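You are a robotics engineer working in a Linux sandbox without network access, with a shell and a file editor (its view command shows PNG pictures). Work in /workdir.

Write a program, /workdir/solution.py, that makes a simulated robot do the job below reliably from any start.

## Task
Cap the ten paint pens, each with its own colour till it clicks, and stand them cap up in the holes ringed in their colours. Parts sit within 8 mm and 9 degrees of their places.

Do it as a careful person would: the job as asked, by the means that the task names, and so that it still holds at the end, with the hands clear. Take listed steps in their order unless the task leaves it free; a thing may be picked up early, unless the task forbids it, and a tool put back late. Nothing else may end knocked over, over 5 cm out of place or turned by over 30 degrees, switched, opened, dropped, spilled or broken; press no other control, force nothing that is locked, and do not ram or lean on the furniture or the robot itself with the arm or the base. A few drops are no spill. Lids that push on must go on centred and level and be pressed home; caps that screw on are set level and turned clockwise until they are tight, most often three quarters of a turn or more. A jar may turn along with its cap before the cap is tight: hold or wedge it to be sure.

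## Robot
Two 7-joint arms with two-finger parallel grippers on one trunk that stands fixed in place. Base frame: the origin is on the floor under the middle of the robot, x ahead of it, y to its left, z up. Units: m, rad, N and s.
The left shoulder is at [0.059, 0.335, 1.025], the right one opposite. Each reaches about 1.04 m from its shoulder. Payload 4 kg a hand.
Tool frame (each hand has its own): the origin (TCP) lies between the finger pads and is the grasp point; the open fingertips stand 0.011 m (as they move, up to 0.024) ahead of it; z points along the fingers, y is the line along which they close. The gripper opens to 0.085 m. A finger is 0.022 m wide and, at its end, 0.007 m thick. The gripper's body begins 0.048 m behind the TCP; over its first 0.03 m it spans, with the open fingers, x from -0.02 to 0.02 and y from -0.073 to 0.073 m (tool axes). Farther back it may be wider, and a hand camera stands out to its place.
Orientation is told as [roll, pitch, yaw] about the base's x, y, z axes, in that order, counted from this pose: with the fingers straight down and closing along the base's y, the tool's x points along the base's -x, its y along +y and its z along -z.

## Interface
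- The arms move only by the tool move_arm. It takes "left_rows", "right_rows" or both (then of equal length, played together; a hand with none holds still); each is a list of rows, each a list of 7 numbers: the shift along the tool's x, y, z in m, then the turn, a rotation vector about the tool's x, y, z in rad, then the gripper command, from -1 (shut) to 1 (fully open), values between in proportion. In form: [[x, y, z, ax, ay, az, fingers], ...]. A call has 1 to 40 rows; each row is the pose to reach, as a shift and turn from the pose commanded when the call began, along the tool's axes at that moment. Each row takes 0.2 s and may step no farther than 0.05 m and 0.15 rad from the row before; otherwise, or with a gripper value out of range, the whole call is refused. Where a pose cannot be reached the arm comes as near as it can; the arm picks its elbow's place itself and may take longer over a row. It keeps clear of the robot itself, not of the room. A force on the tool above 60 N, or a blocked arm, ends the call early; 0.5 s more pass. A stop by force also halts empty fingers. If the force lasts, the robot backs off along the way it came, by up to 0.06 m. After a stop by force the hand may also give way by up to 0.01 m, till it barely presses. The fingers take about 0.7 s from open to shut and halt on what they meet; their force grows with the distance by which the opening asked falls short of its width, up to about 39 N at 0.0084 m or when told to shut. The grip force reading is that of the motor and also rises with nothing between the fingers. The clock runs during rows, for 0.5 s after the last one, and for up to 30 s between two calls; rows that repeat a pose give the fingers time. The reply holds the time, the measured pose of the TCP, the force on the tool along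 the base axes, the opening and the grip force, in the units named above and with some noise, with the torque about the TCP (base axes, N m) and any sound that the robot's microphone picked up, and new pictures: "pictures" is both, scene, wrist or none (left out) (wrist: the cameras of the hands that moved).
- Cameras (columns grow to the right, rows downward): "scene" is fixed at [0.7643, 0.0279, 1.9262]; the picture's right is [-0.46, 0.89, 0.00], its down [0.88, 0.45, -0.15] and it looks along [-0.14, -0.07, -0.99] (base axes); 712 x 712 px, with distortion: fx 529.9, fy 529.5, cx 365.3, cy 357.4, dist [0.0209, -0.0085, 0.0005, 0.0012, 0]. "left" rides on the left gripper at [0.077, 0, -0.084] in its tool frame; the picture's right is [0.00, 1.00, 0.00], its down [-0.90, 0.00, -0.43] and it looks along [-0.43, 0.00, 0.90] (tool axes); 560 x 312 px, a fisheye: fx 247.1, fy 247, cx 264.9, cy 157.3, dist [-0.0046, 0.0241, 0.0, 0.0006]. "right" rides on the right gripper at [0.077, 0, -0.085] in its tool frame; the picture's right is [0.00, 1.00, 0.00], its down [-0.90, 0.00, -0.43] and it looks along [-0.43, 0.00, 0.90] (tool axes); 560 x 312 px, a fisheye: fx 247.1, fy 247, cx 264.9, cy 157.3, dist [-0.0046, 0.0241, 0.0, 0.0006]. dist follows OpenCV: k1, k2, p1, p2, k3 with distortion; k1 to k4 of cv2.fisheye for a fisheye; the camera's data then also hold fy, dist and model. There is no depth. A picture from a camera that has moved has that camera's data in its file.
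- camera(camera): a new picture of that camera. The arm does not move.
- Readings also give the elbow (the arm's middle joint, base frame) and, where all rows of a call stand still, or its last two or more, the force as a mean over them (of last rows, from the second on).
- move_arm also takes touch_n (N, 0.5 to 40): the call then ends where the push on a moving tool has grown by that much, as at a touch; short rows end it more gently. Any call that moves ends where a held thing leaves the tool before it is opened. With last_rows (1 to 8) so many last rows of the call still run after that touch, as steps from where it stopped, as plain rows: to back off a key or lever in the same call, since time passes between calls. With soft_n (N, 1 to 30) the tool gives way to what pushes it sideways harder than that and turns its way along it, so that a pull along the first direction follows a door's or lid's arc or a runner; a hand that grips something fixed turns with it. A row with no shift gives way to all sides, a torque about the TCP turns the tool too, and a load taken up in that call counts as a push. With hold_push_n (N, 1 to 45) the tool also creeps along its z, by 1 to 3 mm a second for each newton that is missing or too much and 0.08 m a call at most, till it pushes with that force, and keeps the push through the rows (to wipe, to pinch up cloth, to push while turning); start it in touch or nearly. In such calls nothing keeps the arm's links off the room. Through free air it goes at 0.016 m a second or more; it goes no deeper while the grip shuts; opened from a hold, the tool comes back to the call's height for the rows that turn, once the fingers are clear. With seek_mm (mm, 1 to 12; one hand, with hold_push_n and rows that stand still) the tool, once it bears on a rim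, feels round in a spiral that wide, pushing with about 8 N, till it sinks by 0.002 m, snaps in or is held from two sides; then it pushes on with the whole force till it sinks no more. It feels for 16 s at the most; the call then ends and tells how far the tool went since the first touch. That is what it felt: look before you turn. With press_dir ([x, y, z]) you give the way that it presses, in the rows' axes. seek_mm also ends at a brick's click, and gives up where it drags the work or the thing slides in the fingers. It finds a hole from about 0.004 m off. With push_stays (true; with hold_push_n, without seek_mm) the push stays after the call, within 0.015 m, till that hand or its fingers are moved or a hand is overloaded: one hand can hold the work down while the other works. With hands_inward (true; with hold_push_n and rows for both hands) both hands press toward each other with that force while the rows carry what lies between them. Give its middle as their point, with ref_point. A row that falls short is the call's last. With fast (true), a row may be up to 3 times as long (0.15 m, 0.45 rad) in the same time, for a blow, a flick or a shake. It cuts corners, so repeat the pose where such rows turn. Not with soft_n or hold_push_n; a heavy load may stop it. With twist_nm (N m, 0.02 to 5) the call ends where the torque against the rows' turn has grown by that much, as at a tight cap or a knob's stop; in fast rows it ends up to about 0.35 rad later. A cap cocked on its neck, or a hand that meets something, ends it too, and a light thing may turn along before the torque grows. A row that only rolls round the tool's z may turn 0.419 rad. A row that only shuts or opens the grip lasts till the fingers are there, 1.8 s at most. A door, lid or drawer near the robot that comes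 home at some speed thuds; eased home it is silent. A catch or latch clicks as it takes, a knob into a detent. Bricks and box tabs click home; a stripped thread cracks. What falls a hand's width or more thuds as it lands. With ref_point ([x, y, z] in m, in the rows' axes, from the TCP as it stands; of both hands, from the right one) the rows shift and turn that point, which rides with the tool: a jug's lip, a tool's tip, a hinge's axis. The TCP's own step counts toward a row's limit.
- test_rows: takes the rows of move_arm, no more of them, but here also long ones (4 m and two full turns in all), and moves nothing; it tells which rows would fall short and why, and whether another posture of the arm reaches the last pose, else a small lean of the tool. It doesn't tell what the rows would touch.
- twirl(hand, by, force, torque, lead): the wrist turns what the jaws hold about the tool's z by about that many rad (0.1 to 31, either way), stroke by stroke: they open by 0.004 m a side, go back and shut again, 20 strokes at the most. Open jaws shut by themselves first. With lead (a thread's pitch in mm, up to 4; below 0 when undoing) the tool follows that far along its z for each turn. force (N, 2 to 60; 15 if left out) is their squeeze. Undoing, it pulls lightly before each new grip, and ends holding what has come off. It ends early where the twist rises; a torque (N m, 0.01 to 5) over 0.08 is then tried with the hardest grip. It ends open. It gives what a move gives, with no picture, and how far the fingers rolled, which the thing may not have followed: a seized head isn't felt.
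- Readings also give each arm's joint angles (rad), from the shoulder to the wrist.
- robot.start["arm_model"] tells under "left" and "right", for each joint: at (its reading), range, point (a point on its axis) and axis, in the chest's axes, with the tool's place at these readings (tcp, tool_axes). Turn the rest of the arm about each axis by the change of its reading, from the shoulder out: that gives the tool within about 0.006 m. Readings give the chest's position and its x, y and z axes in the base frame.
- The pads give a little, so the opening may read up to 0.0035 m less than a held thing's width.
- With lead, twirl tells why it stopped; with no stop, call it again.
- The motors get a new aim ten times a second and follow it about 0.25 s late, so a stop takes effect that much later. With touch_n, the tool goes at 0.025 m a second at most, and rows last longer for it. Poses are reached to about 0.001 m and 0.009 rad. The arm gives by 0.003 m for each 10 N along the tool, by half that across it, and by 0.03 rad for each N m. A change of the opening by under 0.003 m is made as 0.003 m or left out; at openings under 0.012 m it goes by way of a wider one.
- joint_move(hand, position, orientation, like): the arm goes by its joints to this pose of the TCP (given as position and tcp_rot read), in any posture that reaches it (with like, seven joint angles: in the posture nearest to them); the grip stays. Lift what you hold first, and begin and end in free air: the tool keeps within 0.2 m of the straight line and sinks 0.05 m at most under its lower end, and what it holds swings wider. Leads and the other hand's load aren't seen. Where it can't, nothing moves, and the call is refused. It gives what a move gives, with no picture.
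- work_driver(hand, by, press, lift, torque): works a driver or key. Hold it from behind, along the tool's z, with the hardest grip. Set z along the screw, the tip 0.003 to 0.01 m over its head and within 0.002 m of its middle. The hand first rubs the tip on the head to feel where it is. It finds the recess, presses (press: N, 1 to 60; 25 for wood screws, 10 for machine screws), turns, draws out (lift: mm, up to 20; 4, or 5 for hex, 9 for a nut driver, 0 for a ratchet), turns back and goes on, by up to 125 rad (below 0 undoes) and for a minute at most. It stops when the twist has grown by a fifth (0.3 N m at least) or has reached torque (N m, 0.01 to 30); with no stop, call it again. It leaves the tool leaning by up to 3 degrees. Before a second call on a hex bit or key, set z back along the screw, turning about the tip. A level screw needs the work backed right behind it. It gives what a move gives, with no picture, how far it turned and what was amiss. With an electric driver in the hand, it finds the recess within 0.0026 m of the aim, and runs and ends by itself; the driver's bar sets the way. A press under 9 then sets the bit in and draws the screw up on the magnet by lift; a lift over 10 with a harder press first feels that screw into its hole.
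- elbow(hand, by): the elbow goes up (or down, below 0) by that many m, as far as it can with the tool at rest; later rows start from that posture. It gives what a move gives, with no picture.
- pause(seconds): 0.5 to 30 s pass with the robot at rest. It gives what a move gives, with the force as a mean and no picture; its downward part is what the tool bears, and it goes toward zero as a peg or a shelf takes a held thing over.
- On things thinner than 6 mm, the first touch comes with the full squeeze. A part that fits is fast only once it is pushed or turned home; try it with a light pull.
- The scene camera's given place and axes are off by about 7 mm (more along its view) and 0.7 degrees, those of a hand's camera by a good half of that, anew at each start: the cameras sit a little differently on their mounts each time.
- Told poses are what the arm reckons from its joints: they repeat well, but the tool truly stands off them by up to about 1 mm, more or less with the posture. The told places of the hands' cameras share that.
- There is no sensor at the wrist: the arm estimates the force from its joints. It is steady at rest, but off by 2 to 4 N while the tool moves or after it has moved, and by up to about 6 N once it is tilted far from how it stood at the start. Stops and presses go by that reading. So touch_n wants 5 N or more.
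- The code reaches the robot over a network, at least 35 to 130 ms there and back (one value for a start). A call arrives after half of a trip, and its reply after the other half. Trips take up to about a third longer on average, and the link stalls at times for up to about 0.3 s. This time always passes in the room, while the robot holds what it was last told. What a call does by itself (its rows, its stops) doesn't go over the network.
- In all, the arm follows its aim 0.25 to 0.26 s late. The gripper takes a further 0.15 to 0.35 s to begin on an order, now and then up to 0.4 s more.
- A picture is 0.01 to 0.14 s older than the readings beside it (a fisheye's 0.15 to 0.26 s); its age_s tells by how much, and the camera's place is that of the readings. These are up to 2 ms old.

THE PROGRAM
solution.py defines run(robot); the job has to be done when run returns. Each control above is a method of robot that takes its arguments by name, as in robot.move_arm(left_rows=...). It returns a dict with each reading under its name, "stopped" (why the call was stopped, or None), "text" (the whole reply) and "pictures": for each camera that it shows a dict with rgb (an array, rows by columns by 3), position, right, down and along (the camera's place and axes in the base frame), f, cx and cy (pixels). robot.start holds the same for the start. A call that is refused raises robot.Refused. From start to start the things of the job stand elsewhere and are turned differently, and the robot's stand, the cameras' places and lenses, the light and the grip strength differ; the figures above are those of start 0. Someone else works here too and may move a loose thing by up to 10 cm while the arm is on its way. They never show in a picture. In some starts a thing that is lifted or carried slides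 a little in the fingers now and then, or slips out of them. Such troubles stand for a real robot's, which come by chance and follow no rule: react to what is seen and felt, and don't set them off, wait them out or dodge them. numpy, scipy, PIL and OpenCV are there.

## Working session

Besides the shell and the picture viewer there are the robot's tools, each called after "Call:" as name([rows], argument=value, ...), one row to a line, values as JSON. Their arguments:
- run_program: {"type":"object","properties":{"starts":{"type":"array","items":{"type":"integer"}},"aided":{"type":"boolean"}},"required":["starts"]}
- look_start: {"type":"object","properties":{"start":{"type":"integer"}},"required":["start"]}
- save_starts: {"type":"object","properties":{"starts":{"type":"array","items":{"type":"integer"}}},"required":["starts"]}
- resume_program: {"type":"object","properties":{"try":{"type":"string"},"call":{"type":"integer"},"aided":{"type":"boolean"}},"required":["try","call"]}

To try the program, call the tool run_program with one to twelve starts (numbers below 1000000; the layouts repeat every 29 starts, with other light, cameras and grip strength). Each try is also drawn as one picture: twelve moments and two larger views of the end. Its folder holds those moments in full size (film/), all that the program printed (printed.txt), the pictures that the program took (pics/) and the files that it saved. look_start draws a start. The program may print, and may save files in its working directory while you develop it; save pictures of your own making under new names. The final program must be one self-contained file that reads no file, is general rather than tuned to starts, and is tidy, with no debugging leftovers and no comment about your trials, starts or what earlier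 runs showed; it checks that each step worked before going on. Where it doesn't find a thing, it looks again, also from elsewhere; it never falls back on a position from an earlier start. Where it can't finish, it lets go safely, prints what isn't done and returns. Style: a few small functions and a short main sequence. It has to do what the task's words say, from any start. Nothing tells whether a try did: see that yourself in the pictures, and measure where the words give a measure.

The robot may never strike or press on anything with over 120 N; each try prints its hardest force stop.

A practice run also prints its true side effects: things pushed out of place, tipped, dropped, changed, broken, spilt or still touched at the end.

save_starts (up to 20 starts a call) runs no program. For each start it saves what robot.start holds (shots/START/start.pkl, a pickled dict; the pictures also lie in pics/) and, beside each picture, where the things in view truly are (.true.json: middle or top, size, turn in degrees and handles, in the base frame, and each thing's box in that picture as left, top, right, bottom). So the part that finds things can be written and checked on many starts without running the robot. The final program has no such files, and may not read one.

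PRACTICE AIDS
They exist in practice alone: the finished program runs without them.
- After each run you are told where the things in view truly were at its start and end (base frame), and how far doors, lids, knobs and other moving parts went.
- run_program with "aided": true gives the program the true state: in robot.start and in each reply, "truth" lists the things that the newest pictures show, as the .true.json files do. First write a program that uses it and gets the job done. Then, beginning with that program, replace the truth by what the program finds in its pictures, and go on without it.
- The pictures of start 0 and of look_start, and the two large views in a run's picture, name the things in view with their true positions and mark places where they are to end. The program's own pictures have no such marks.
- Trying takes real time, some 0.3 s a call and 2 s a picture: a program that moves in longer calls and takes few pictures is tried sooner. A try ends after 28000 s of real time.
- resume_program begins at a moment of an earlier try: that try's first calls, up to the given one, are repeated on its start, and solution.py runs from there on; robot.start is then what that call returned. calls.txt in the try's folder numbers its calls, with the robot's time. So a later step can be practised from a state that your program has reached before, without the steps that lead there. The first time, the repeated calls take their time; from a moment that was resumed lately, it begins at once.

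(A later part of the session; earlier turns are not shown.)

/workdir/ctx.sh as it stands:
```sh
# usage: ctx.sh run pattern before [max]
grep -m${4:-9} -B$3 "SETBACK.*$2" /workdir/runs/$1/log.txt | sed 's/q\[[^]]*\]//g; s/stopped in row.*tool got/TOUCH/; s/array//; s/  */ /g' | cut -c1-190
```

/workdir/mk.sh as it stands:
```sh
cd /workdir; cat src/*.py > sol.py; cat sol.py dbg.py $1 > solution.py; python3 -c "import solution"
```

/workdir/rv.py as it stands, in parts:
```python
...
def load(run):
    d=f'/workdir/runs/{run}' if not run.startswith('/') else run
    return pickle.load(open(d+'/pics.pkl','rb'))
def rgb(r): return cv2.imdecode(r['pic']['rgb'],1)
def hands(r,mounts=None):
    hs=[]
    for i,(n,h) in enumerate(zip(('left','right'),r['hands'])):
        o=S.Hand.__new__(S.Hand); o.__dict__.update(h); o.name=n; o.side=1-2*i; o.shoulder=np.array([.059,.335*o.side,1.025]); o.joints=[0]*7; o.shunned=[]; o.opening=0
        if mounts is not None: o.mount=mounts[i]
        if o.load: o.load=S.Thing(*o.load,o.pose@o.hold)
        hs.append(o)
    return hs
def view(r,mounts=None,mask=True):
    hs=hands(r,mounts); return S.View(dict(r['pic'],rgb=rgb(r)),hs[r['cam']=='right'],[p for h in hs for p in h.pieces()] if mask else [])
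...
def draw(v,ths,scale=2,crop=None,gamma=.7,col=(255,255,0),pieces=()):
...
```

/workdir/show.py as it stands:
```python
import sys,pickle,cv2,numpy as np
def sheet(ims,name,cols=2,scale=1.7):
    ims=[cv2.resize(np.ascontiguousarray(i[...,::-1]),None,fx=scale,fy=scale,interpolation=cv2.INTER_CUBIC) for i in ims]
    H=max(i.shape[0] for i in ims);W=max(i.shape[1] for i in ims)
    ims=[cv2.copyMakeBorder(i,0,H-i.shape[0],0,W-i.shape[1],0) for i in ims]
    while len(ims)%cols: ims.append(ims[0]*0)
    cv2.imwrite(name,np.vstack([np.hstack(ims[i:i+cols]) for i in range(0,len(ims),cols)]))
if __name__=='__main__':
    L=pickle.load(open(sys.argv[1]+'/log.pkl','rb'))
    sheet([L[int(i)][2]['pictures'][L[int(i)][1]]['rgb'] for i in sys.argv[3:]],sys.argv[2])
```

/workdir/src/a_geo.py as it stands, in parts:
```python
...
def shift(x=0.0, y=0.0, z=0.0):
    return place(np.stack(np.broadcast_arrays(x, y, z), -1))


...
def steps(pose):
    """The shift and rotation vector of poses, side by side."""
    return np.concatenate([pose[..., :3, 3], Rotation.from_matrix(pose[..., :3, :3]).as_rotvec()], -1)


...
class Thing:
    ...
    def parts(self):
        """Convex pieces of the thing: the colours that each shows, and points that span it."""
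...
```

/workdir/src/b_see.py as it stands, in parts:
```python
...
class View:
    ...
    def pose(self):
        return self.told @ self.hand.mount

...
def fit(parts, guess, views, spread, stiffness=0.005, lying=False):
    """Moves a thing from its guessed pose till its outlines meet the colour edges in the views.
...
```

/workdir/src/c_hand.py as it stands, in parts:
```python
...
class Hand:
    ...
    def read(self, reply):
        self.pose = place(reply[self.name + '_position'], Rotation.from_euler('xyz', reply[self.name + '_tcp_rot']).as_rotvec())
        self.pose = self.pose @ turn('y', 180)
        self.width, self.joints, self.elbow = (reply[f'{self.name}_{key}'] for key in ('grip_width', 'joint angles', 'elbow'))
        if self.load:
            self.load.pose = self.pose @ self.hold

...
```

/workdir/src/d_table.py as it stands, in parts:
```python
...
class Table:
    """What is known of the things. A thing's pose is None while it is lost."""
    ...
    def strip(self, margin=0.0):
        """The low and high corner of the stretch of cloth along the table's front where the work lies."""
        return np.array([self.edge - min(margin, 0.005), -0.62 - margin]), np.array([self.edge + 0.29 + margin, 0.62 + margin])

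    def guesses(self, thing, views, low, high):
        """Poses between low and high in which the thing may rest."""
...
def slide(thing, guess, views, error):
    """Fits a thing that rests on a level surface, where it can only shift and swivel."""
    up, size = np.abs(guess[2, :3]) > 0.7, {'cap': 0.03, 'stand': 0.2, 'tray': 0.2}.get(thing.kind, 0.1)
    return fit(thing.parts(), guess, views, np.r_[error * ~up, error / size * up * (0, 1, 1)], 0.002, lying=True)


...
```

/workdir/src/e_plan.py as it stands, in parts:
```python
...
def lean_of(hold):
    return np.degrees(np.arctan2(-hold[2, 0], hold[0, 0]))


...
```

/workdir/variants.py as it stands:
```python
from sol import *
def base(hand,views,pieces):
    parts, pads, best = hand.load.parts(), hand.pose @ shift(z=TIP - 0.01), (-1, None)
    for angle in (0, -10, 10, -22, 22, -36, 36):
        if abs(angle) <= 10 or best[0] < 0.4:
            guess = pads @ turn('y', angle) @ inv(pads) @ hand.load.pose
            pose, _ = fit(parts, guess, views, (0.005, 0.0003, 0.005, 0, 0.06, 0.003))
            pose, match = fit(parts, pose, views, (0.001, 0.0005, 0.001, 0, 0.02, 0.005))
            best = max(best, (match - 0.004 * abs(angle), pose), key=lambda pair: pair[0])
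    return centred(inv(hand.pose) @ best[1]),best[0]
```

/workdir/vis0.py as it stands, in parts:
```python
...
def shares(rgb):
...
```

```bash
cd /workdir && ps aux | grep ev_hand | head; free -m; sleep 200; cat ev_hand.out
```

```text
agent     4914  0.0  0.0   4320  2628 ?        S    15:16   0:00 grep ev_hand
               total        used        free      shared  buff/cache   available
Mem:            3984        1193        1903          13        1123        2790
Swap:              0           0           0
011_start1 38
011_start3 20
011_start5 48
011_start6 39
011_start7 36
011_start11 40
011_start25 39

real	1m28.233s
user	1m23.412s
sys	0m2.232s
== base t 0.82
meet cap      n 35 | bias  0.3 p50 0.7 p90  1.5 >4: 0 ax90 1.2 | bias  0.2 p50 0.8 p90  1.7 >4: 0 ax90 1.2 | bias  0.3 p50 0.9 p90  2.8 >4: 0 ax90 1.5 
meet capped   n 62 | bias  0.7 p50 0.9 p90  2.0 >4: 1 ax90 1.7 | bias  0.9 p50 1.0 p90  2.0 >4: 2 ax90 1.9 | bias  1.7 p50 2.5 p90  6.8 >4:22 ax90 2.3 
meet pen      n 82 | bias  0.4 p50 0.6 p90  1.7 >4: 0 ax90 1.6 | bias  0.4 p50 0.6 p90  1.7 >4: 0 ax90 1.6 | bias  0.4 p50 0.6 p90  1.8 >4: 3 ax90 1.6 
stand capped  n 58 | bias -0.2 p50 0.9 p90  2.1 >4: 0 ax90 2.5 | bias -0.2 p50 1.0 p90  2.2 >4: 0 ax90 4.1 | bias -0.1 p50 0.9 p90  2.7 >4: 3 ax90 4.3 

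real	5m31.810s
user	8m54.137s
sys	0m29.547s
start1 41 meet capped yellow (0.6 -0.6 m0.75) (0.3 -0.6 m0.75) (5.1 1.5 m0.69)
start1 54 stand capped blue (2.1 -0.9 m0.63) (2.1 -1.0 m0.64) (-3.3 2.2 m0.46)
start1 63 meet pen brown (2.0 -1.8 m0.51) (1.5 -0.8 m0.52) (6.1 -3.0 m0.49)
start1 81 stand capped green (-1.1 0.9 m0.49) (-1.0 -0.1 m0.49) (-3.5 7.6 m0.48)
start1 103 stand capped teal (-1.0 2.1 m0.54) (-1.0 2.2 m0.50) (4.8 4.2 m0.41)
start1 113 meet capped orange (0.3 -0.4 m0.76) (-0.0 -0.6 m0.76) (-4.1 -2.2 m0.75)
start11 19 meet capped green (1.5 0.3 m0.69) (1.2 0.4 m0.70) (3.6 0.1 m0.69)
start11 30 meet capped orange (1.4 0.4 m0.74) (1.9 0.4 m0.74) (3.4 0.9 m0.73)
start11 48 meet capped purple (0.8 0.8 m0.68) (1.1 0.9 m0.67) (5.1 0.3 m0.65)
start11 57 meet cap teal (-1.9 -0.6 m0.73) (-1.8 -0.5 m0.74) (-3.5 -1.6 m0.65)
start11 70 meet capped blue (-0.3 -0.7 m0.71) (-0.1 -1.2 m0.69) (6.0 -1.3 m0.67)
start11 72 stand capped blue (-0.5 1.3 m0.42) (-0.5 1.5 m0.39) (14.0 13.0 m0.34)
start11 83 meet capped red (2.0 0.2 m0.66) (0.9 -0.0 m0.67) (8.3 -0.4 m0.66)
start11 107 meet capped yellow (0.8 -1.3 m0.75) (0.9 -1.3 m0.75) (3.5 -1.2 m0.69)
start11 119 meet capped brown (4.3 1.2 m0.63) (9.9 2.6 m0.62) (11.9 2.8 m0.62)
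start11 142 meet capped black (1.2 -3.4 m0.44) (13.7 -11.6 m0.36) (20.5 -5.0 m0.40)
start25 54 meet capped green (1.0 -0.6 m0.68) (1.1 -0.6 m0.68) (4.6 -0.7 m0.68)
start25 67 stand capped purple (1.8 -0.4 m0.85) (1.7 0.2 m0.85) (4.7 1.3 m0.68)
start3 25 meet pen brown (3.4 0.2 m0.50) (3.4 0.1 m0.49) (3.4 0.1 m0.45)
start3 32 meet cap green (-2.2 -0.5 m0.95) (-2.6 -0.5 m0.95) (-3.7 -0.4 m0.95)
start3 34 meet capped green (-1.4 0.3 m0.66) (-1.4 0.3 m0.62) (3.7 -0.5 m0.66)
start5 27 meet capped pink (1.6 -1.0 m0.72) (1.4 -1.0 m0.72) (5.3 -1.7 m0.70)
start5 49 meet pen yellow (-2.2 -1.5 m0.66) (-2.6 -0.4 m0.62) (-5.6 0.4 m0.58)
start5 51 meet capped yellow (0.2 -0.5 m0.74) (-0.1 -0.7 m0.74) (5.0 -1.2 m0.73)
start5 62 meet capped teal (1.1 -0.9 m0.72) (1.1 -1.0 m0.72) (6.1 -1.9 m0.70)
start5 73 meet capped purple (1.9 -0.2 m0.70) (1.9 0.0 m0.68) (6.0 -0.9 m0.70)
start5 84 meet capped red (1.6 -1.0 m0.72) (1.0 -0.9 m0.74) (4.8 -1.5 m0.72)
start5 116 meet capped brown (1.5 -1.0 m0.66) (1.3 -0.9 m0.64) (7.8 2.0 m0.68)
start5 118 meet capped brown (-1.4 -1.4 m0.66) (-0.3 -1.3 m0.66) (4.9 0.2 m0.66)
start5 120 meet capped brown (1.4 0.4 m0.64) (1.3 0.3 m0.64) (-4.0 -1.9 m0.60)
start5 139 meet capped blue (2.1 -1.3 m0.74) (2.0 -1.3 m0.75) (4.6 -2.1 m0.71)
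start5 150 meet capped orange (2.6 0.9 m0.75) (2.1 0.8 m0.74) (6.8 2.7 m0.75)
start5 186 meet capped black (2.3 -2.2 m0.53) (3.0 -2.2 m0.53) (9.1 -3.2 m0.55)
start6 19 meet capped green (0.7 -0.5 m0.65) (0.7 -0.5 m0.64) (4.2 -1.0 m0.62)
start6 43 meet pen red (-1.3 -1.6 m0.56) (-2.5 -1.6 m0.54) (-6.6 -0.7 m0.42)
start6 70 stand capped yellow (-3.5 2.2 m0.50) (-3.5 2.2 m0.50) (-3.4 2.2 m0.41)
start6 114 meet capped purple (2.1 -0.9 m0.68) (2.2 -1.0 m0.69) (8.1 -1.2 m0.66)
start7 19 meet capped brown (1.6 -0.4 m0.61) (1.2 -0.6 m0.60) (5.5 -0.9 m0.58)
start7 30 meet capped pink (0.4 -0.8 m0.71) (-0.2 -1.6 m0.71) (4.1 -1.3 m0.67)
start7 65 stand capped orange (-3.5 2.5 m0.58) (-3.8 3.0 m0.58) (-0.1 2.0 m0.44)
black [0.44 0.52] blue [0.38 0.72] brown [0.36 0.55] green [0.49 0.62] orange [0.53 0.64] pink [0.49 0.67] purple [0.5  0.62] red [0.5  0.61] teal [0.53 0.68] yellow [0.5 0.7] 
```

```bash
cd /workdir && bash mk.sh && cat > t53.py <<'E'
from rv import *
import glob
R=[]
for f in sorted(glob.glob('cache/*.hand')):
    for g in pickle.load(open(f,'rb')):
        if g['tag']!='stand_pen' or any(h.load for h in g['hs']): continue
        for v in g['vs']: v.shares={k:x.astype(np.float32) for k,x in v.shares.items()}; v.rgb=v.rgb.astype(np.float32); v.depth=v.depth.astype(np.float32)
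        c=g['stood'][-1]; t=S.Thing(*next(t for t in g['things'] if t[:2]==('capped pen',c)))
        sp=(0.002,0.002,0.002,0,0.03,0.03); tr=g['T'][c+' paint pen']
        R.append((c,S.fit(t.parts(),t.pose,g['vs'],sp)[1],S.fit(t.parts()[2:],t.pose,g['vs'],sp)[1],S.fit(t.parts()[2:],S.shift(.03,.02)@t.pose,g['vs'],sp)[1],tr['tilt']))
for c in S.PAINTS: print(c,*[' '.join('%2d'%(100*x[j]) for x in R if x[0]==c)+' |' for j in(1,2,3)])
print([x[4] for x in R])
L=load('011_start2'); vs=[view(r) for r in L[:6]]; tb=S.Table(.53); g=tb.guesses(tb.stand,vs,*tb.strip())[0]; p,m=S.slide(tb.stand,g,vs,.004); print(g[:3,3]*1e3,p[:3,3]*1e3,np.degrees(S.steps(p)[5]),m)
E
python3 t53.py
```

```text
red 40 57 40 51 41 56 | 66 72 82 67 68 74 |  0  0  0  0  0  0 |
orange 47 51 35 46 39 36 53 | 61 62 67 78 64 67 65 |  0  0 12  0 25  0  5 |
yellow 43 54 54 29 42 41 | 55 67 82 53 51 58 |  0  0  3  0  0  0 |
green 52 40 59 50 57 54 46 | 70 64 76 66 69 70 64 |  0  0  0  0  0  0  0 |
teal 55 53 45 50 55 48 | 75 88 81 64 67 66 |  0  0  0  0  0  0 |
blue 55 45 52 55 49 63 55 | 76 66 85 88 73 88 81 |  0  0  1  0  0  0  0 |
purple 58 56 57 42 42 39 | 78 86 77 67 72 64 |  0  0  0  0  0  0 |
pink 41 44 58 49 54 40 | 54 64 83 69 72 56 |  0  0  3  0  0  0 |
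brown 34 41 43 43 41 33 | 63 55 63 74 62 52 |  2  9 10 13  0  0 |
black 27 | 50 | 26 |
[0, 0, 0, 0, 0, 0, 0, 0, 0, 1, 1, 1, 1, 1, 1, 1, 1, 1, 0, 0, 0, 0, 0, 0, 0, 0, 0, 1, 1, 1, 0, 0, 0, 0, 0, 0, 0, 0, 0, 0, 0, 0, 0, 0, 0, 0, 0, 0, 0, 0, 0, 0, 0, 0, 0, 0, 0, 0]
[704.  -2. 802.] [705.1  -3.6 802. ] 144.35643470303165 0.4346715245518422
```

```bash
cd /workdir && bash ctx.sh 011_start11 "purple cap was missed" 9; bash ctx.sh 011_start5 "brown cap was missed" 9; grep -A14 "SETBACK the purple cap was missed" runs/011_start11/log.txt | grep -c . ; grep "purple cap" runs/011_start11/log.txt | sed 's/  */ /g' | cut -c1-140;  grep "brown cap " runs/011_start5/log.txt | sed 's/  */ /g' | cut -c1-140 | head -12
```

```text
 460 191.8 c101 p35 mv 8 l* p[640. 419.7 999.7] w14.8 F[ 0.7 -2.2 0.6] r* p[ 710.4 -400.8 856.5] w36.4 F[-3.1 1.6 0.2] 
 462 191.8 c102 p36 recheck purple cap [ 714.9 -402.3 768.5 2.5 0. ] match 0.95 err None moved 2.1
 462 191.8 c102 p36 grip right purple cap cost 0.0 [-0. 5.5 -1.6 -0.4] gap 1000.0 open 26.5
 465 193.6 c103 p36 mv 4 r* p[ 713.4 -402.4 808.8] w26.4 F[-2. 0.2 0.6] 
 468 195.0 c104 p36 mv 1 {'touch_n': 8} l p[640. 419.8 999.6] w14.8 F[ 0.7 -1.9 1.6] r* p[ 714.6 -402.4 786.7] w26.4 F[-1.5 1. 0.2] 
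 470 196.6 c105 p36 mv 1 r* p[ 714.6 -402.4 788. ] w0.0 F[-1.3 1.8 -0.5] 
 471 197.7 c106 p36 mv 1 r* p[ 714.6 -402.5 788. ] w24.0 F[-1.3 1.6 -0.5] 
 472 198.7 c107 p36 mv 2 r* p[ 712.1 -401.9 857.7] w24.0 F[-0.6 -0.4 -1.1] 
 472 198.7 c107 p36 lose purple cap [ 714.9 -402.3 768.5 2.5 0. ] match 0.95 err None
 472 198.7 c107 p36 SETBACK the purple cap was missed
 981 464.7 c276 p89 mv 21 l* p[637.7 419.5 999.1] w15.3 F[-1.3 1.7 1.2] r* p[ 700.9 -466.1 855.9] w35.6 F[-0.5 1.2 -1.8] 
 982 464.7 c277 p90 recheck brown cap [ 706.1 -435.6 768.5 176.2 0. ] match 0.76 err None moved 0.5
 983 464.7 c277 p90 grip right brown cap cost 1.2 [ 1.5 1.1 2.2 -19.4] gap 3.2 open 20.7
 985 466.5 c278 p90 mv 4 r* p[ 701.8 -449.9 810.4] w20.9 F[-0.4 1.2 -0.3] 
 987 467.9 c279 p90 mv 1 {'touch_n': 8} l p[637.8 419.4 999.1] w15.3 F[-0.5 1.4 1.6] r* p[ 703. -442.9 790.6] w20.9 F[-0.5 1.4 2.2] 
 989 469.2 c280 p90 mv 1 r* p[ 703. -443. 790.7] w0.0 F[-0.5 1.7 2.1] 
 991 470.6 c281 p90 mv 1 r* p[ 703. -443. 790.7] w23.9 F[-0.5 1.6 2.1] 
 994 472.3 c282 p90 mv 2 r* p[ 699.1 -465.9 856.2] w23.9 F[-0.5 0.5 -2.4] 
 994 472.3 c282 p90 lose brown cap [ 706.1 -435.6 768.5 176.2 0. ] match 0.76 err None
 994 472.3 c282 p90 SETBACK the brown cap was missed
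15
 173 31.8 c18 p12 find purple cap [ 713.1 -401. 768.5 4.5 0. ] match 0.88 err None
 462 191.8 c102 p36 recheck purple cap [ 714.9 -402.3 768.5 2.5 0. ] match 0.95 err None moved 2.1
 462 191.8 c102 p36 grip right purple cap cost 0.0 [-0. 5.5 -1.6 -0.4] gap 1000.0 open 26.5
 472 198.7 c107 p36 lose purple cap [ 714.9 -402.3 768.5 2.5 0. ] match 0.95 err None
 472 198.7 c107 p36 SETBACK the purple cap was missed
 520 207.0 c116 p42 find purple cap [ 794.9 -386. 768.5 -177. 0. ] match 0.86 err None
 554 236.6 c118 p43 recheck purple cap [ 796.2 -386.7 768.5 -175.8 0. ] match 0.94 err None moved 1.4
 554 236.6 c118 p43 grip right purple cap cost 0.1 [ 0.4 4.7 12.3 0. ] gap 1000.0 open 26.5
 183 39.2 c27 p18 find brown cap [ 706.2 -435.1 768.5 175.4 0. ] match 0.47 err None
 982 464.7 c277 p90 recheck brown cap [ 706.1 -435.6 768.5 176.2 0. ] match 0.76 err None moved 0.5
 983 464.7 c277 p90 grip right brown cap cost 1.2 [ 1.5 1.1 2.2 -19.4] gap 3.2 open 20.7
 994 472.3 c282 p90 lose brown cap [ 706.1 -435.6 768.5 176.2 0. ] match 0.76 err None
 994 472.3 c282 p90 SETBACK the brown cap was missed
 1048 482.4 c291 p96 find brown cap None match 0.35 err None
 1109 507.1 c300 p102 find brown cap None match 0.41 err None
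 1161 529.9 c309 p108 find brown cap [ 673.6 -485.2 768.5 177.9 0. ] match 0.48 err None
 1187 545.9 c311 p109 recheck brown cap [ 674.3 -486.6 768.5 176.7 0. ] match 0.81 err None moved 1.5
 1187 545.9 c311 p109 grip right brown cap cost 0.0 [ 0. 5.5 0.7 -0.2] gap 42.1 open 26.5
 1224 563.0 c322 p112 SETBACK the brown cap did not click; it touched 34 mm short
```

```bash
cd /workdir && sed -n '/FINISH_PEN brown/,/c99 /p' runs/011_start3/log.txt | grep -v find | sed 's/q\[[^]]*\]//g; s/stopped in row.*tool got/TOUCH/; s/array//; s/  */ /g' | cut -d' ' -f4- | cut -c1-175 | head -75
```

```text
c18 p12 FINISH_PEN brown
c18 p12 PICK left pen 
c18 p12 ROUTE 5 crowding 0.0
c19 p12 mv 36 l* p[ 531.5 -302.3 856.5] w36.0 F[ 0. 1.9 -2.4] r* p[ 592.5 -419.4 999.1] w30.4 F[-0.8 -1.8 2.1] 
c20 p13 recheck brown pen [ 574.9 -323.5 781. -0.3 0. ] match 0.49 err [ 1.9 -0.5 0. ] moved 3.8
c20 p13 grip left brown pen cost 1.8 [ 8.7 6.1 -27.1 -12.1] gap 2.8 open 20.5
c21 p13 mv 4 l* p[ 553.1 -315.8 815.9] w20.0 F[ 1.2 -0.2 -1.8] 
c22 p13 mv 1 {'touch_n': 8} l* p[ 563.8 -320.5 797. ] w20.0 F[ 1.7 1. -1.8] r p[ 592.4 -419.4 999.1] w30.4 F[-0.8 -1.9 1.7] 
c23 p13 mv 1 l* p[ 563.6 -320.6 796.7] w15.2 F[ 1.7 1.2 -2.1] 
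c24 p13 mv 4 l* p[ 536.3 -308.8 868.8] w15.2 F[ 1.4 1.7 -1.5] 
c24 p13 PICK right cap
c25 p13 mv 26 l* p[ 589.4 419.5 1002.3] w14.8 F[ 1. -0.5 -1.9] r* p[ 539.4 -401. 883.2] w36.4 F[ 0.4 -1.9 1.1] 
c26 p14 recheck brown cap [ 546.1 -400.4 789.3 120.9 85.3] match 0.43 err None moved 4.7
c26 p14 grip right brown cap cost 0.0 [ 0. 8. -1.6 -89.8] gap 9.6 open 26.5
c27 p14 mv 4 r* p[ 544.6 -399.8 834.3] w26.4 F[-0.3 -1.5 1.5] 
c28 p14 mv 1 {'touch_n': 8} l p[ 589.4 419.4 1002.2] w14.8 F[ 0.7 -0.9 -2.4] r* p[ 546.5 -400.5 814. ] w26.4 F[-0.5 -2.3 1.2] 
c29 p14 mv 1 r* p[ 546.5 -400.6 813.9] w16.8 F[-0.6 -2.5 1.2] 
c30 p14 mv 4 r* p[ 544.8 -400.6 894. ] w16.8 F[-0.6 -1.9 0.1] 
c31 p15 mouth dark 0.92 1.50 [-1.1 24.6 90.9]
c31 p15 PRESS_CAP left right
c32 p15 mv 17 l* p[ 609.8 34.5 1028. ] w14.8 F[-0.6 1.4 -1.9] r* p[ 506. -181. 1023.8] w16.8 F[ 0.9 -3.9 1.5] 
c34 p17 hold left pen [ -2.7 19.4 -152.5] -> [ -3.7 15.1 -157.9] match 0.53 true (([ 1.5, 18.2, 0.6]), 60, 54)
c34 p17 hold right cap [-1.1 24.6 90.9] -> [-5.3 24.1 90.5] match 0.55 true None
c34 p17 meet cost 1.1 roll 300 [-0.3 75.3 90.9] pen [ 607.3 20. 1023.1 -99.9 35.5]
c35 p17 mv 7 r* p[ 595.6 -75.6 1095.6] w16.8 F[ 0.7 -3.1 1.4] 
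c36 p17 mv 1 {'touch_n': 9} TOUCH l p[ 610.7 35.8 1026.5] w14.8 F[ 0.9 1.4 -2. ] r* p[ 599.8 -50.1 1076.6] w16.8 F[-0.4 -3.1 2.3] 
c37 p17 mv 8 r* p[ 600. -49. 1074.9] w16.8 F[-0.1 -3.6 1.2] 
c38 p17 mv 10 r* p[ 600.6 -46.7 1074. ] w16.8 F[ 0.8 -3.5 1.1] 
c39 p17 mv 12 r* p[ 600.3 -45.8 1072.2] w16.0 F[-0.7 -3. 2.5] 
c40 p17 mv 2 r* p[ 593.3 -87.4 1104.8] w16.0 F[ 0. -1.7 1.5] 
c40 p17 SETBACK the brown cap did not click; it touched 16 mm short
c40 p17 FINISH_PEN brown
c40 p17 PRESS_CAP left right
c41 p17 mv 8 l* p[ 607.6 30.7 1026.6] w14.8 F[-0.3 -0.3 -3.3] r* p[ 510.9 -176. 1018.4] w16.0 F[ 0.5 -2.4 2.3] 
c43 p19 hold left pen [ -3.7 15.1 -157.9] -> [ -14.4 11.2 -157.8] match 0.14 true (([ 4.1, 16.9, 0.2]), 96, 60)
c43 p19 hold right cap [-5.3 24.1 90.5] -> [-9.9 5.6 99.3] match 0.70 true None
c43 p19 meet cost 1.4 roll 300 [-4.9 74.8 90.5] pen [ 604.6 13.3 1031.1 -99.8 30. ]
c44 p19 mv 7 r* p[ 599.7 -70.7 1085.7] w16.0 F[-0.2 -5.7 1.3] 
c45 p19 mv 1 {'touch_n': 9} l p[ 607.7 30.9 1026.6] w14.8 F[-0.8 -0.2 -3.5] r* p[ 605.3 -34.5 1064.9] w16.0 F[ 0.6 -4.4 1.7] 
c46 p19 mv 8 r* p[ 605.6 -33.6 1064.2] w16.0 F[-0.7 -2.5 0. ] 
c47 p19 mv 10 r* p[ 605.7 -30.4 1062.7] w16.0 F[-0.4 -1.8 0.7] 
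c48 p19 mv 12 r* p[ 605.5 -29.3 1061.7] w16.0 F[ 0.3 -3.1 1.2] 
c49 p19 mv 2 r* p[ 597.6 -83.6 1093.2] w16.0 F[-0.3 -4.5 0.7] 
c49 p19 SETBACK the brown cap did not click; it touched 3 mm short
c49 p19 FINISH_PEN brown
c49 p19 PRESS_CAP left right
c50 p19 mv 11 l* p[ 617.8 31.1 1015.8] w14.8 F[-0.3 1.4 -1.6] r* p[ 617.4 -182.3 1024.2] w16.0 F[-0.3 -4. 2.7] 
c52 p21 hold left pen [ -14.4 11.2 -157.8] -> [ -22.6 3. -148.3] match 0.24 true (([ 4.2, 17.1, 0.3]), 94, 69)
c52 p21 hold right cap [-9.9 5.6 99.3] -> [-9.9 5.6 99.3] match 0.00 true None
c52 p21 meet cost 2.7 roll 240 [-1.7 55.6 99.3] pen [ 608. 17.8 1031.6 -116.1 21.2]
c53 p21 mv 6 r* p[ 576.1 -70.8 1066.2] w16.0 F[ 0. -4.3 2.5] 
c54 p21 mv 1 {'touch_n': 9} l p[ 617.7 30.7 1015.6] w14.8 F[-0.6 1.1 -1.8] r* p[ 594.3 -35.7 1050.1] w16.0 F[-1. -4.8 2.8] 
c55 p21 mv 8 r* p[ 594.9 -33.6 1049.4] w16.0 F[-0.2 -4.1 2. ] 
c56 p21 mv 10 r* p[ 595. -32. 1048.8] w16.0 F[ 0.1 -3.9 2. ] 
c57 p21 mv 12 r* p[ 596.2 -30.2 1047.6] w16.0 F[-0.8 -3.8 2.5] 
c58 p21 mv 2 r* p[ 570.2 -83.8 1070.6] w16.0 F[-0.9 -3.9 1.4] 
c58 p21 SETBACK the brown cap did not click; it touched 2 mm short
c58 p21 FINISH_PEN brown
c58 p21 PRESS_CAP left right
c59 p21 mv 11 l* p[ 607.4 30.5 1002. ] w14.8 F[-1.7 0.7 -3.6] r* p[ 526.2 -172.7 1033.7] w16.0 F[-0.3 -2.8 2.4] 
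c61 p23 hold left pen [ -22.6 3. -148.3] -> [ -12.5 23.4 -102.9] match 0.16 true (([ 4.5, 16.9, -0.2]), 87, 106)
c61 p23 hold right cap [-9.9 5.6 99.3] -> [-16.4 8.8 132.9] match 0.20 true None
c61 p23 meet cost 2.3 roll 300 [-1.7 55.6 99.3] pen [ 602.8 4.3 1001.8 -100. -15.6]
c62 p23 mv 9 r* p[602.4 -87.1 985.7] w16.0 F[-0.1 -5.5 0.1] 
c63 p23 mv 1 {'touch_n': 9} TOUCH l p[ 609.2 35.7 1002.4] w14.8 F[-0.2 1.3 -2.4] r* p[609.4 -55.9 995.6] w16.0 F[-1.4 -5.6 2. ] 
c64 p23 mv 8 r* p[607.8 -53.6 997.8] w16.0 F[-0.1 -4. 5.1] 
c65 p23 mv 10 r* p[608.5 -51.9 996.7] w16.0 F[-1.2 -3.6 3.5] 
c66 p23 mv 12 r* p[608.7 -49. 996.6] w16.0 F[-1.2 -4.3 2.3] 
c67 p23 mv 2 r* p[ 599.8 -102.6 981.7] w16.0 F[-0.3 -3.6 0.4] 
c67 p23 SETBACK the brown cap did not click; it touched 17 mm short
c67 p23 FINISH_PEN brown
c67 p23 PRESS_CAP left right
c68 p23 mv 15 l* p[ 629.8 35. 1040.1] w15.2 F[-2.6 0.2 -2.1] r* p[ 545. -157.6 1053.3] w16.0 F[-1. -3.9 2.7] 
c70 p25 hold left pen [ -12.5 23.4 -102.9] -> [ 7.3 9.9 -129.3] match 0.19 true (([ 7.3, 10.1, -0.4]), 98, 99)
c70 p25 hold right cap [-16.4 8.8 132.9] -> [-19.3 15.8 126.4] match 0.35 true None
```

```bash
cd /workdir && grep -h -B1 -A1 "touch_n': 9" runs/011*/log.txt | python3 -c "
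import sys,re
T=sys.stdin.read().split('--\n'); n=0;k=0
for t in T:
    l=t.strip().split('\n')
    if 'stopped' in l[1]: print(l[1][14:24], 'TOUCH ->', re.sub(r' +',' ',l[2])[18:75])
    else: n+=1; k+='snap' in l[2]
print(n,k)
"; cat > t54.py <<'E'
from rv import *
import variants
ims=[]
for a in sys.argv[1:]:
    run,i=a.split(':'); L=load(run); rs=L[int(i)-2:int(i)]; vs=[view(r) for r in rs]; hs=hands(rs[0])
    for h in hs:
        if h.load:
            old=h.hold; h.hold,m=variants.base(h,vs,None); h.load.pose=h.pose@h.hold; print(a,h.load,old[[0,2],3]*1e3,S.lean_of(old).round(),'->',h.hold[[0,2],3]*1e3,S.lean_of(h.hold).round(),'%.2f'%m)
    for v in vs:
        ims.append(draw(v,[h.load for h in hs if h.load],2,((270,156),300,310)))
sheet(ims,'v/a.png',3,1)
E
python3 t54.py 011_start5:167 011_start5:169 011_start5:173
```

```text
196 p63    TOUCH -> 3 mv 1 r* p[ 515.1 6.1 1010.6] w16.8 F[-0.1 -0.7 1.3] q[ 
202 p65    TOUCH -> 5 mv 8 r* p[ 645.3 -21.1 1050.9] w16.8 F[ 0.3 -0.1 2.3] q
242 p79    TOUCH -> 9 mv 1 r* p[ 563.2 18.2 1000.4] w16.0 F[ 0.3 -0.4 1.9] q[
274 p86    TOUCH -> 86 mv 1 l* p[628.2 33.9 983.7] w16.0 F[ 2.6 -1.9 4.1] q[-
36 p17     TOUCH -> mv 8 r* p[ 600. -49. 1074.9] w16.8 F[-0.1 -3.6 1.2] q[-1.
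63 p23     TOUCH ->  mv 8 r* p[607.8 -53.6 997.8] w16.0 F[-0.1 -4. 5.1] q[-1.
72 p25     TOUCH ->  mv 8 r* p[ 580.3 -18.9 1050. ] w16.0 F[-1.9 -3.6 3. ] q[
98 p30     TOUCH ->  mv 1 r* p[ 504.6 26. 1021.6] w16.8 F[-1. -2.3 2.6] q[-0.
218 p65    TOUCH -> 5 mv 1 r* p[ 516.9 20.9 1021.2] w16.8 F[ 0.2 -1.8 1.8] q[
45 p23     TOUCH ->  mv 1 l* p[ 558.3 -19. 1001.8] w16.0 F[ 0.6 -0.3 1.8] q[-
321 p112   TOUCH -> 112 mv 1 r* p[570.4 -9.9 977.9] w16.8 F[-1.1 2.7 -1.5] q[
508 p167   TOUCH -> 167 mv 1 l* p[ 562.6 8.8 1000. ] w16.8 F[-1.1 1.6 1.9] q[
514 p169   TOUCH -> 169 mv 1 l* p[ 724.4 45. 1038.6] w16.8 F[-1.7 2.5 1.4] q[
520 p171   TOUCH -> 171 mv 1 l* p[ 560.7 5.7 1001. ] w16.8 F[0.1 0.4 2. ] q[-
368 p110   TOUCH -> 110 mv 1 r* p[ 511.6 19.5 1027.2] w16.0 F[-0.8 -0.2 0.3] 
61 56
011_start5:167 the black cap [-0.5 18.8] 180.0 -> [-0.4 19.1] 179.0 0.78
011_start5:167 the black pen [12.1 20. ] -18.0 -> [ 9.9 20.6] -18.0 0.76
011_start5:169 the black cap [-0.1 16.9] 9.0 -> [-0.5 19.7] -0.0 0.76
011_start5:169 the black pen [ 9.9 20.3] -18.0 -> [10.1 20. ] -19.0 0.49
```

View /workdir/v/a.png

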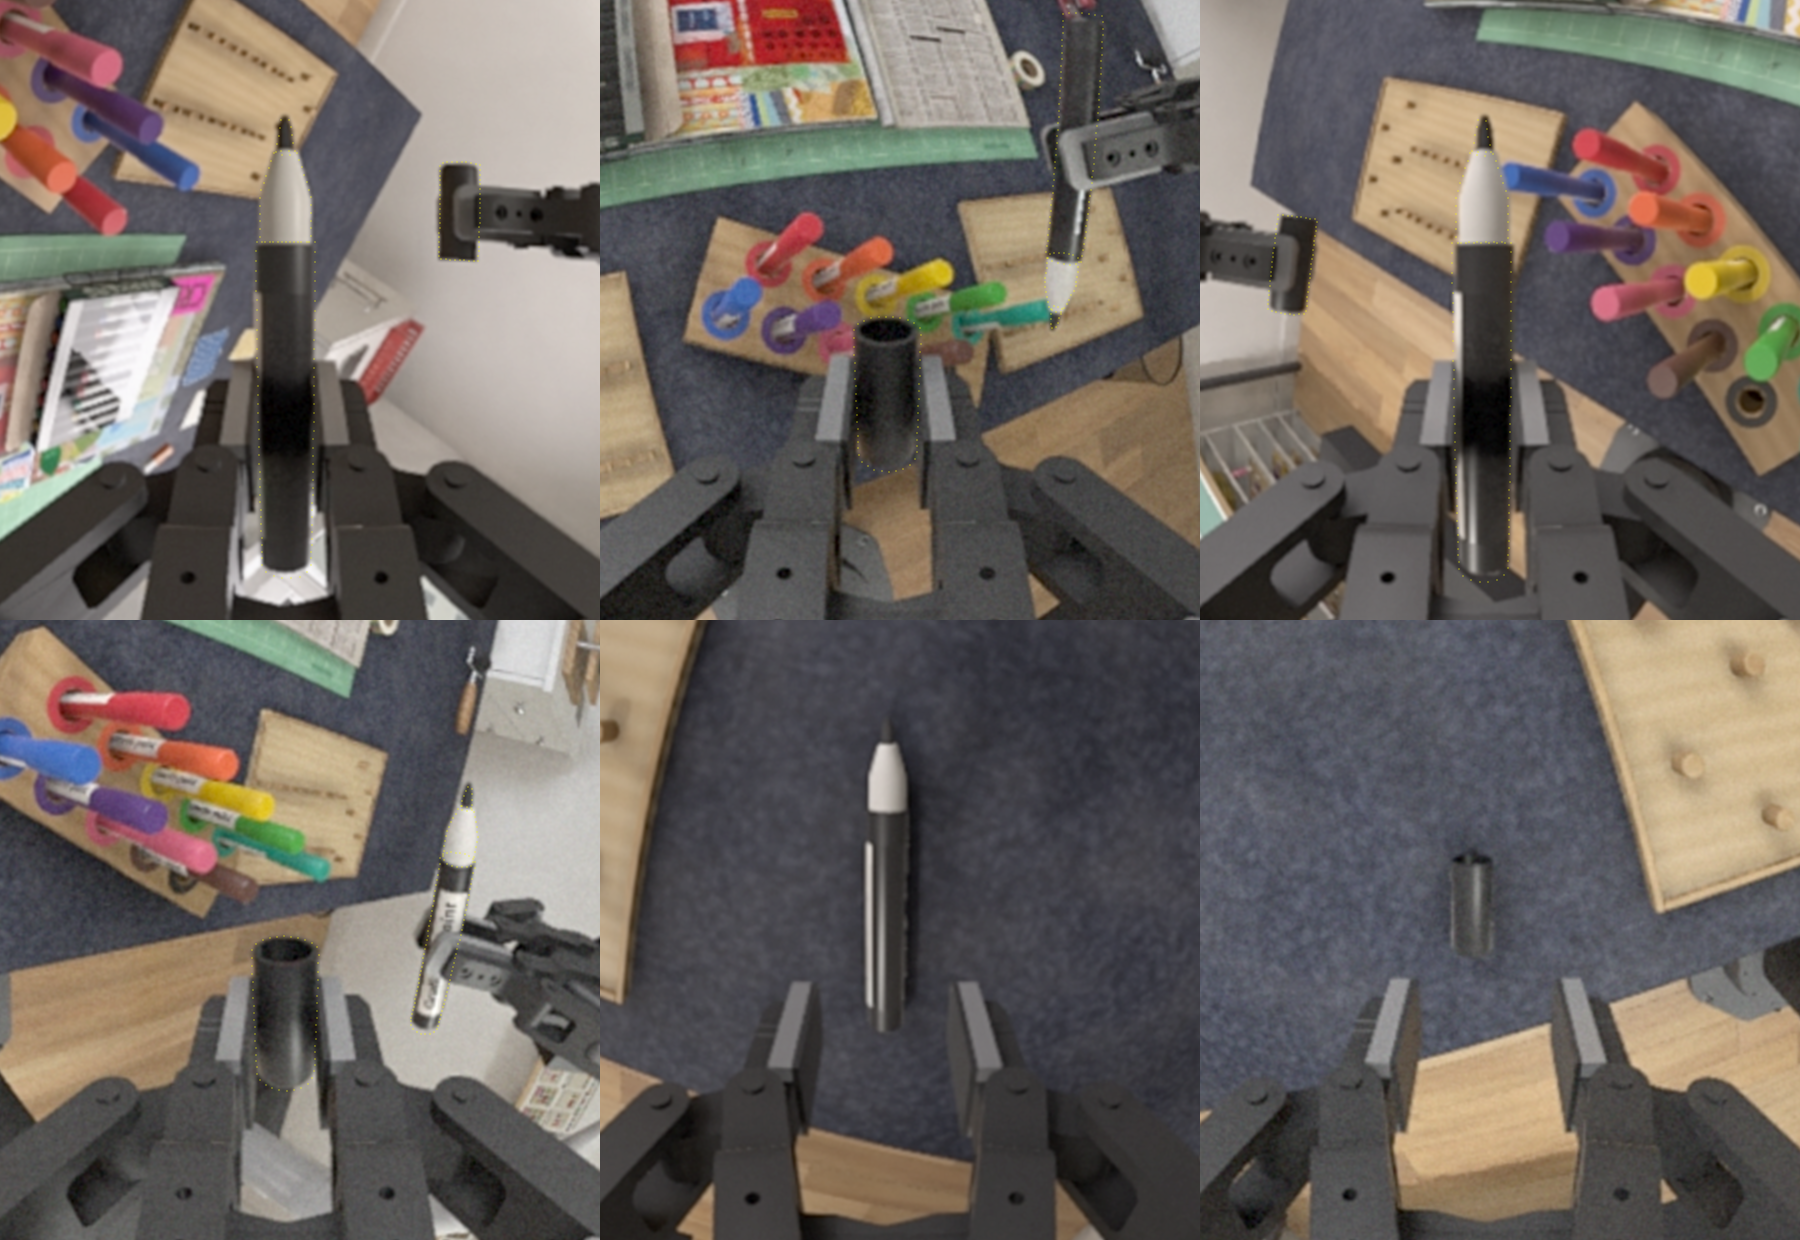

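```bash
cd /workdir && sed -n '/c496 p163 SETBACK/,/STAND_PEN/p' runs/011_start5/log.txt | grep -v "find\| mv" | sed 's/array//; s/  */ /g' | cut -d' ' -f4- | cut -c1-175 | head -50
```

```text
c496 p163 SETBACK the black cap was held by the fingertips only and is laid in the open
c496 p163 FINISH_PEN black
c496 p163 PICK left cap
c498 p164 recheck black cap [671.9 487. 769.5 -21.5 -0. ] match 0.86 err None moved 9.5
c498 p164 grip left black cap cost 0.0 [0. 5.5 0. 0. ] gap 33.1 open 26.5
c503 p165 mouth dark 0.60 0.33 [ -0.5 18.8 179.9]
c503 p165 PRESS_CAP right left
c506 p167 hold left cap [ -0.5 18.8 179.9] -> [ -0.1 16.9 -170.6] match 0.50 true None
c506 p167 hold right pen [ 12.1 20. -18.3] -> [ 9.9 20.3 -18. ] match 0.61 true (([11.5, 19.6, 0.2]), 120, 120)
c506 p167 meet cost 0.7 roll 270 [ 50.2 18.9 179.9] pen [ 663.4 0.9 1042. -179.5 -30. ]
c509 p167 SETBACK the black cap did not click; it touched 35 mm short
c509 p167 FINISH_PEN black
c509 p167 PRESS_CAP right left
c512 p169 hold left cap [-0.1 16.9 9.4] -> [-0.1 18. 2.3] match 0.51 true None
c512 p169 hold right pen [ 9.9 20.3 -18. ] -> [ 10.7 18. -21.3] match 0.41 true (([11.5, 19.8, -0.3]), 91, 93)
c512 p169 meet cost 0.1 roll 270 [-50.1 25.2 9.4] pen [ 626.2 -8.5 1032. 22.2 -2.7]
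c515 p169 SETBACK the black cap did not click; it touched 35 mm short
c515 p169 FINISH_PEN black
c515 p169 PRESS_CAP right left
c518 p171 hold left cap [ -0.1 18. -177.7] -> [ -0. 17.3 -167.8] match 0.50 true None
c518 p171 hold right pen [ 10.7 18. -21.3] -> [ 10.2 19.9 -18.2] match 0.61 true (([12.1, 20.1, 0.6]), 119, 118)
c518 p171 meet cost 0.8 roll 270 [ 50.5 15.9 -177.7] pen [ 662. 1.2 1039.3 -176.9 -28.5]
c521 p171 SETBACK the black cap did not click; it touched 35 mm short
c521 p171 PUT_DOWN left
c526 p171 PUT_DOWN right
c532 p171 FINISH_PEN black
c532 p171 PICK right pen 
c534 p172 recheck black pen [ 639.2 -518.9 771.1 19.3 -0.1] match 0.62 err [-0.8 -0.9 3.1] moved 0.7
c534 p172 grip right black pen cost 0.0 [ 0. 9. -0.9 -0.1] gap 1000.0 open 26.5
c538 p172 PICK left cap
c540 p173 recheck black cap [567.1 500.5 774.3 -21.5 -0.2] match 0.79 err None moved 5.8
c540 p173 grip left black cap cost 0.0 [ 0. 5.5 -0.5 0.1] gap 46.9 open 26.5
c544 p173 PUT_DOWN left
c549 p173 SETBACK the black cap was held by the fingertips only and is laid in the open
c549 p173 FINISH_PEN black
c549 p173 PICK left cap
c551 p174 recheck black cap [565.2 495.6 777.5 -19.9 0.1] match 0.72 err None moved 0.9
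c551 p174 grip left black cap cost 0.0 [-0. 5.5 -0.4 0.1] gap 42.8 open 26.5
c556 p174 lose black cap [565.2 495.6 777.5 -19.9 0.1] match 0.72 err None
c556 p174 SETBACK the black cap was missed
c556 p174 FINISH_PEN black
c556 p174 SURVEY
c565 p180 PICK left cap
c567 p181 recheck black cap [561.1 487.5 768.5 158.8 -0. ] match 0.89 err None moved 0.5
c567 p181 grip left black cap cost 0.0 [0. 5.5 0.9 0. ] gap 32.5 open 26.5
c572 p182 mouth dark 0.40 0.20 [ -0.5 18.8 179.1]
c572 p182 PRESS_CAP right left
c575 p184 hold left cap [ -0.5 18.8 179.1] -> [ -1.2 19.5 -177. ] match 0.62 true None
c575 p184 hold right pen [12.3 15.6 -0.6] -> [11.8 19.2 -0.1] match 0.59 true (([13.8, 18.9, 0.1]), 120, 120)
c575 p184 meet cost 0.7 roll 270 [ 50.2 19.6 179.1] pen [ 661.6 8.9 1037.8 -159.5 -29.5]
```

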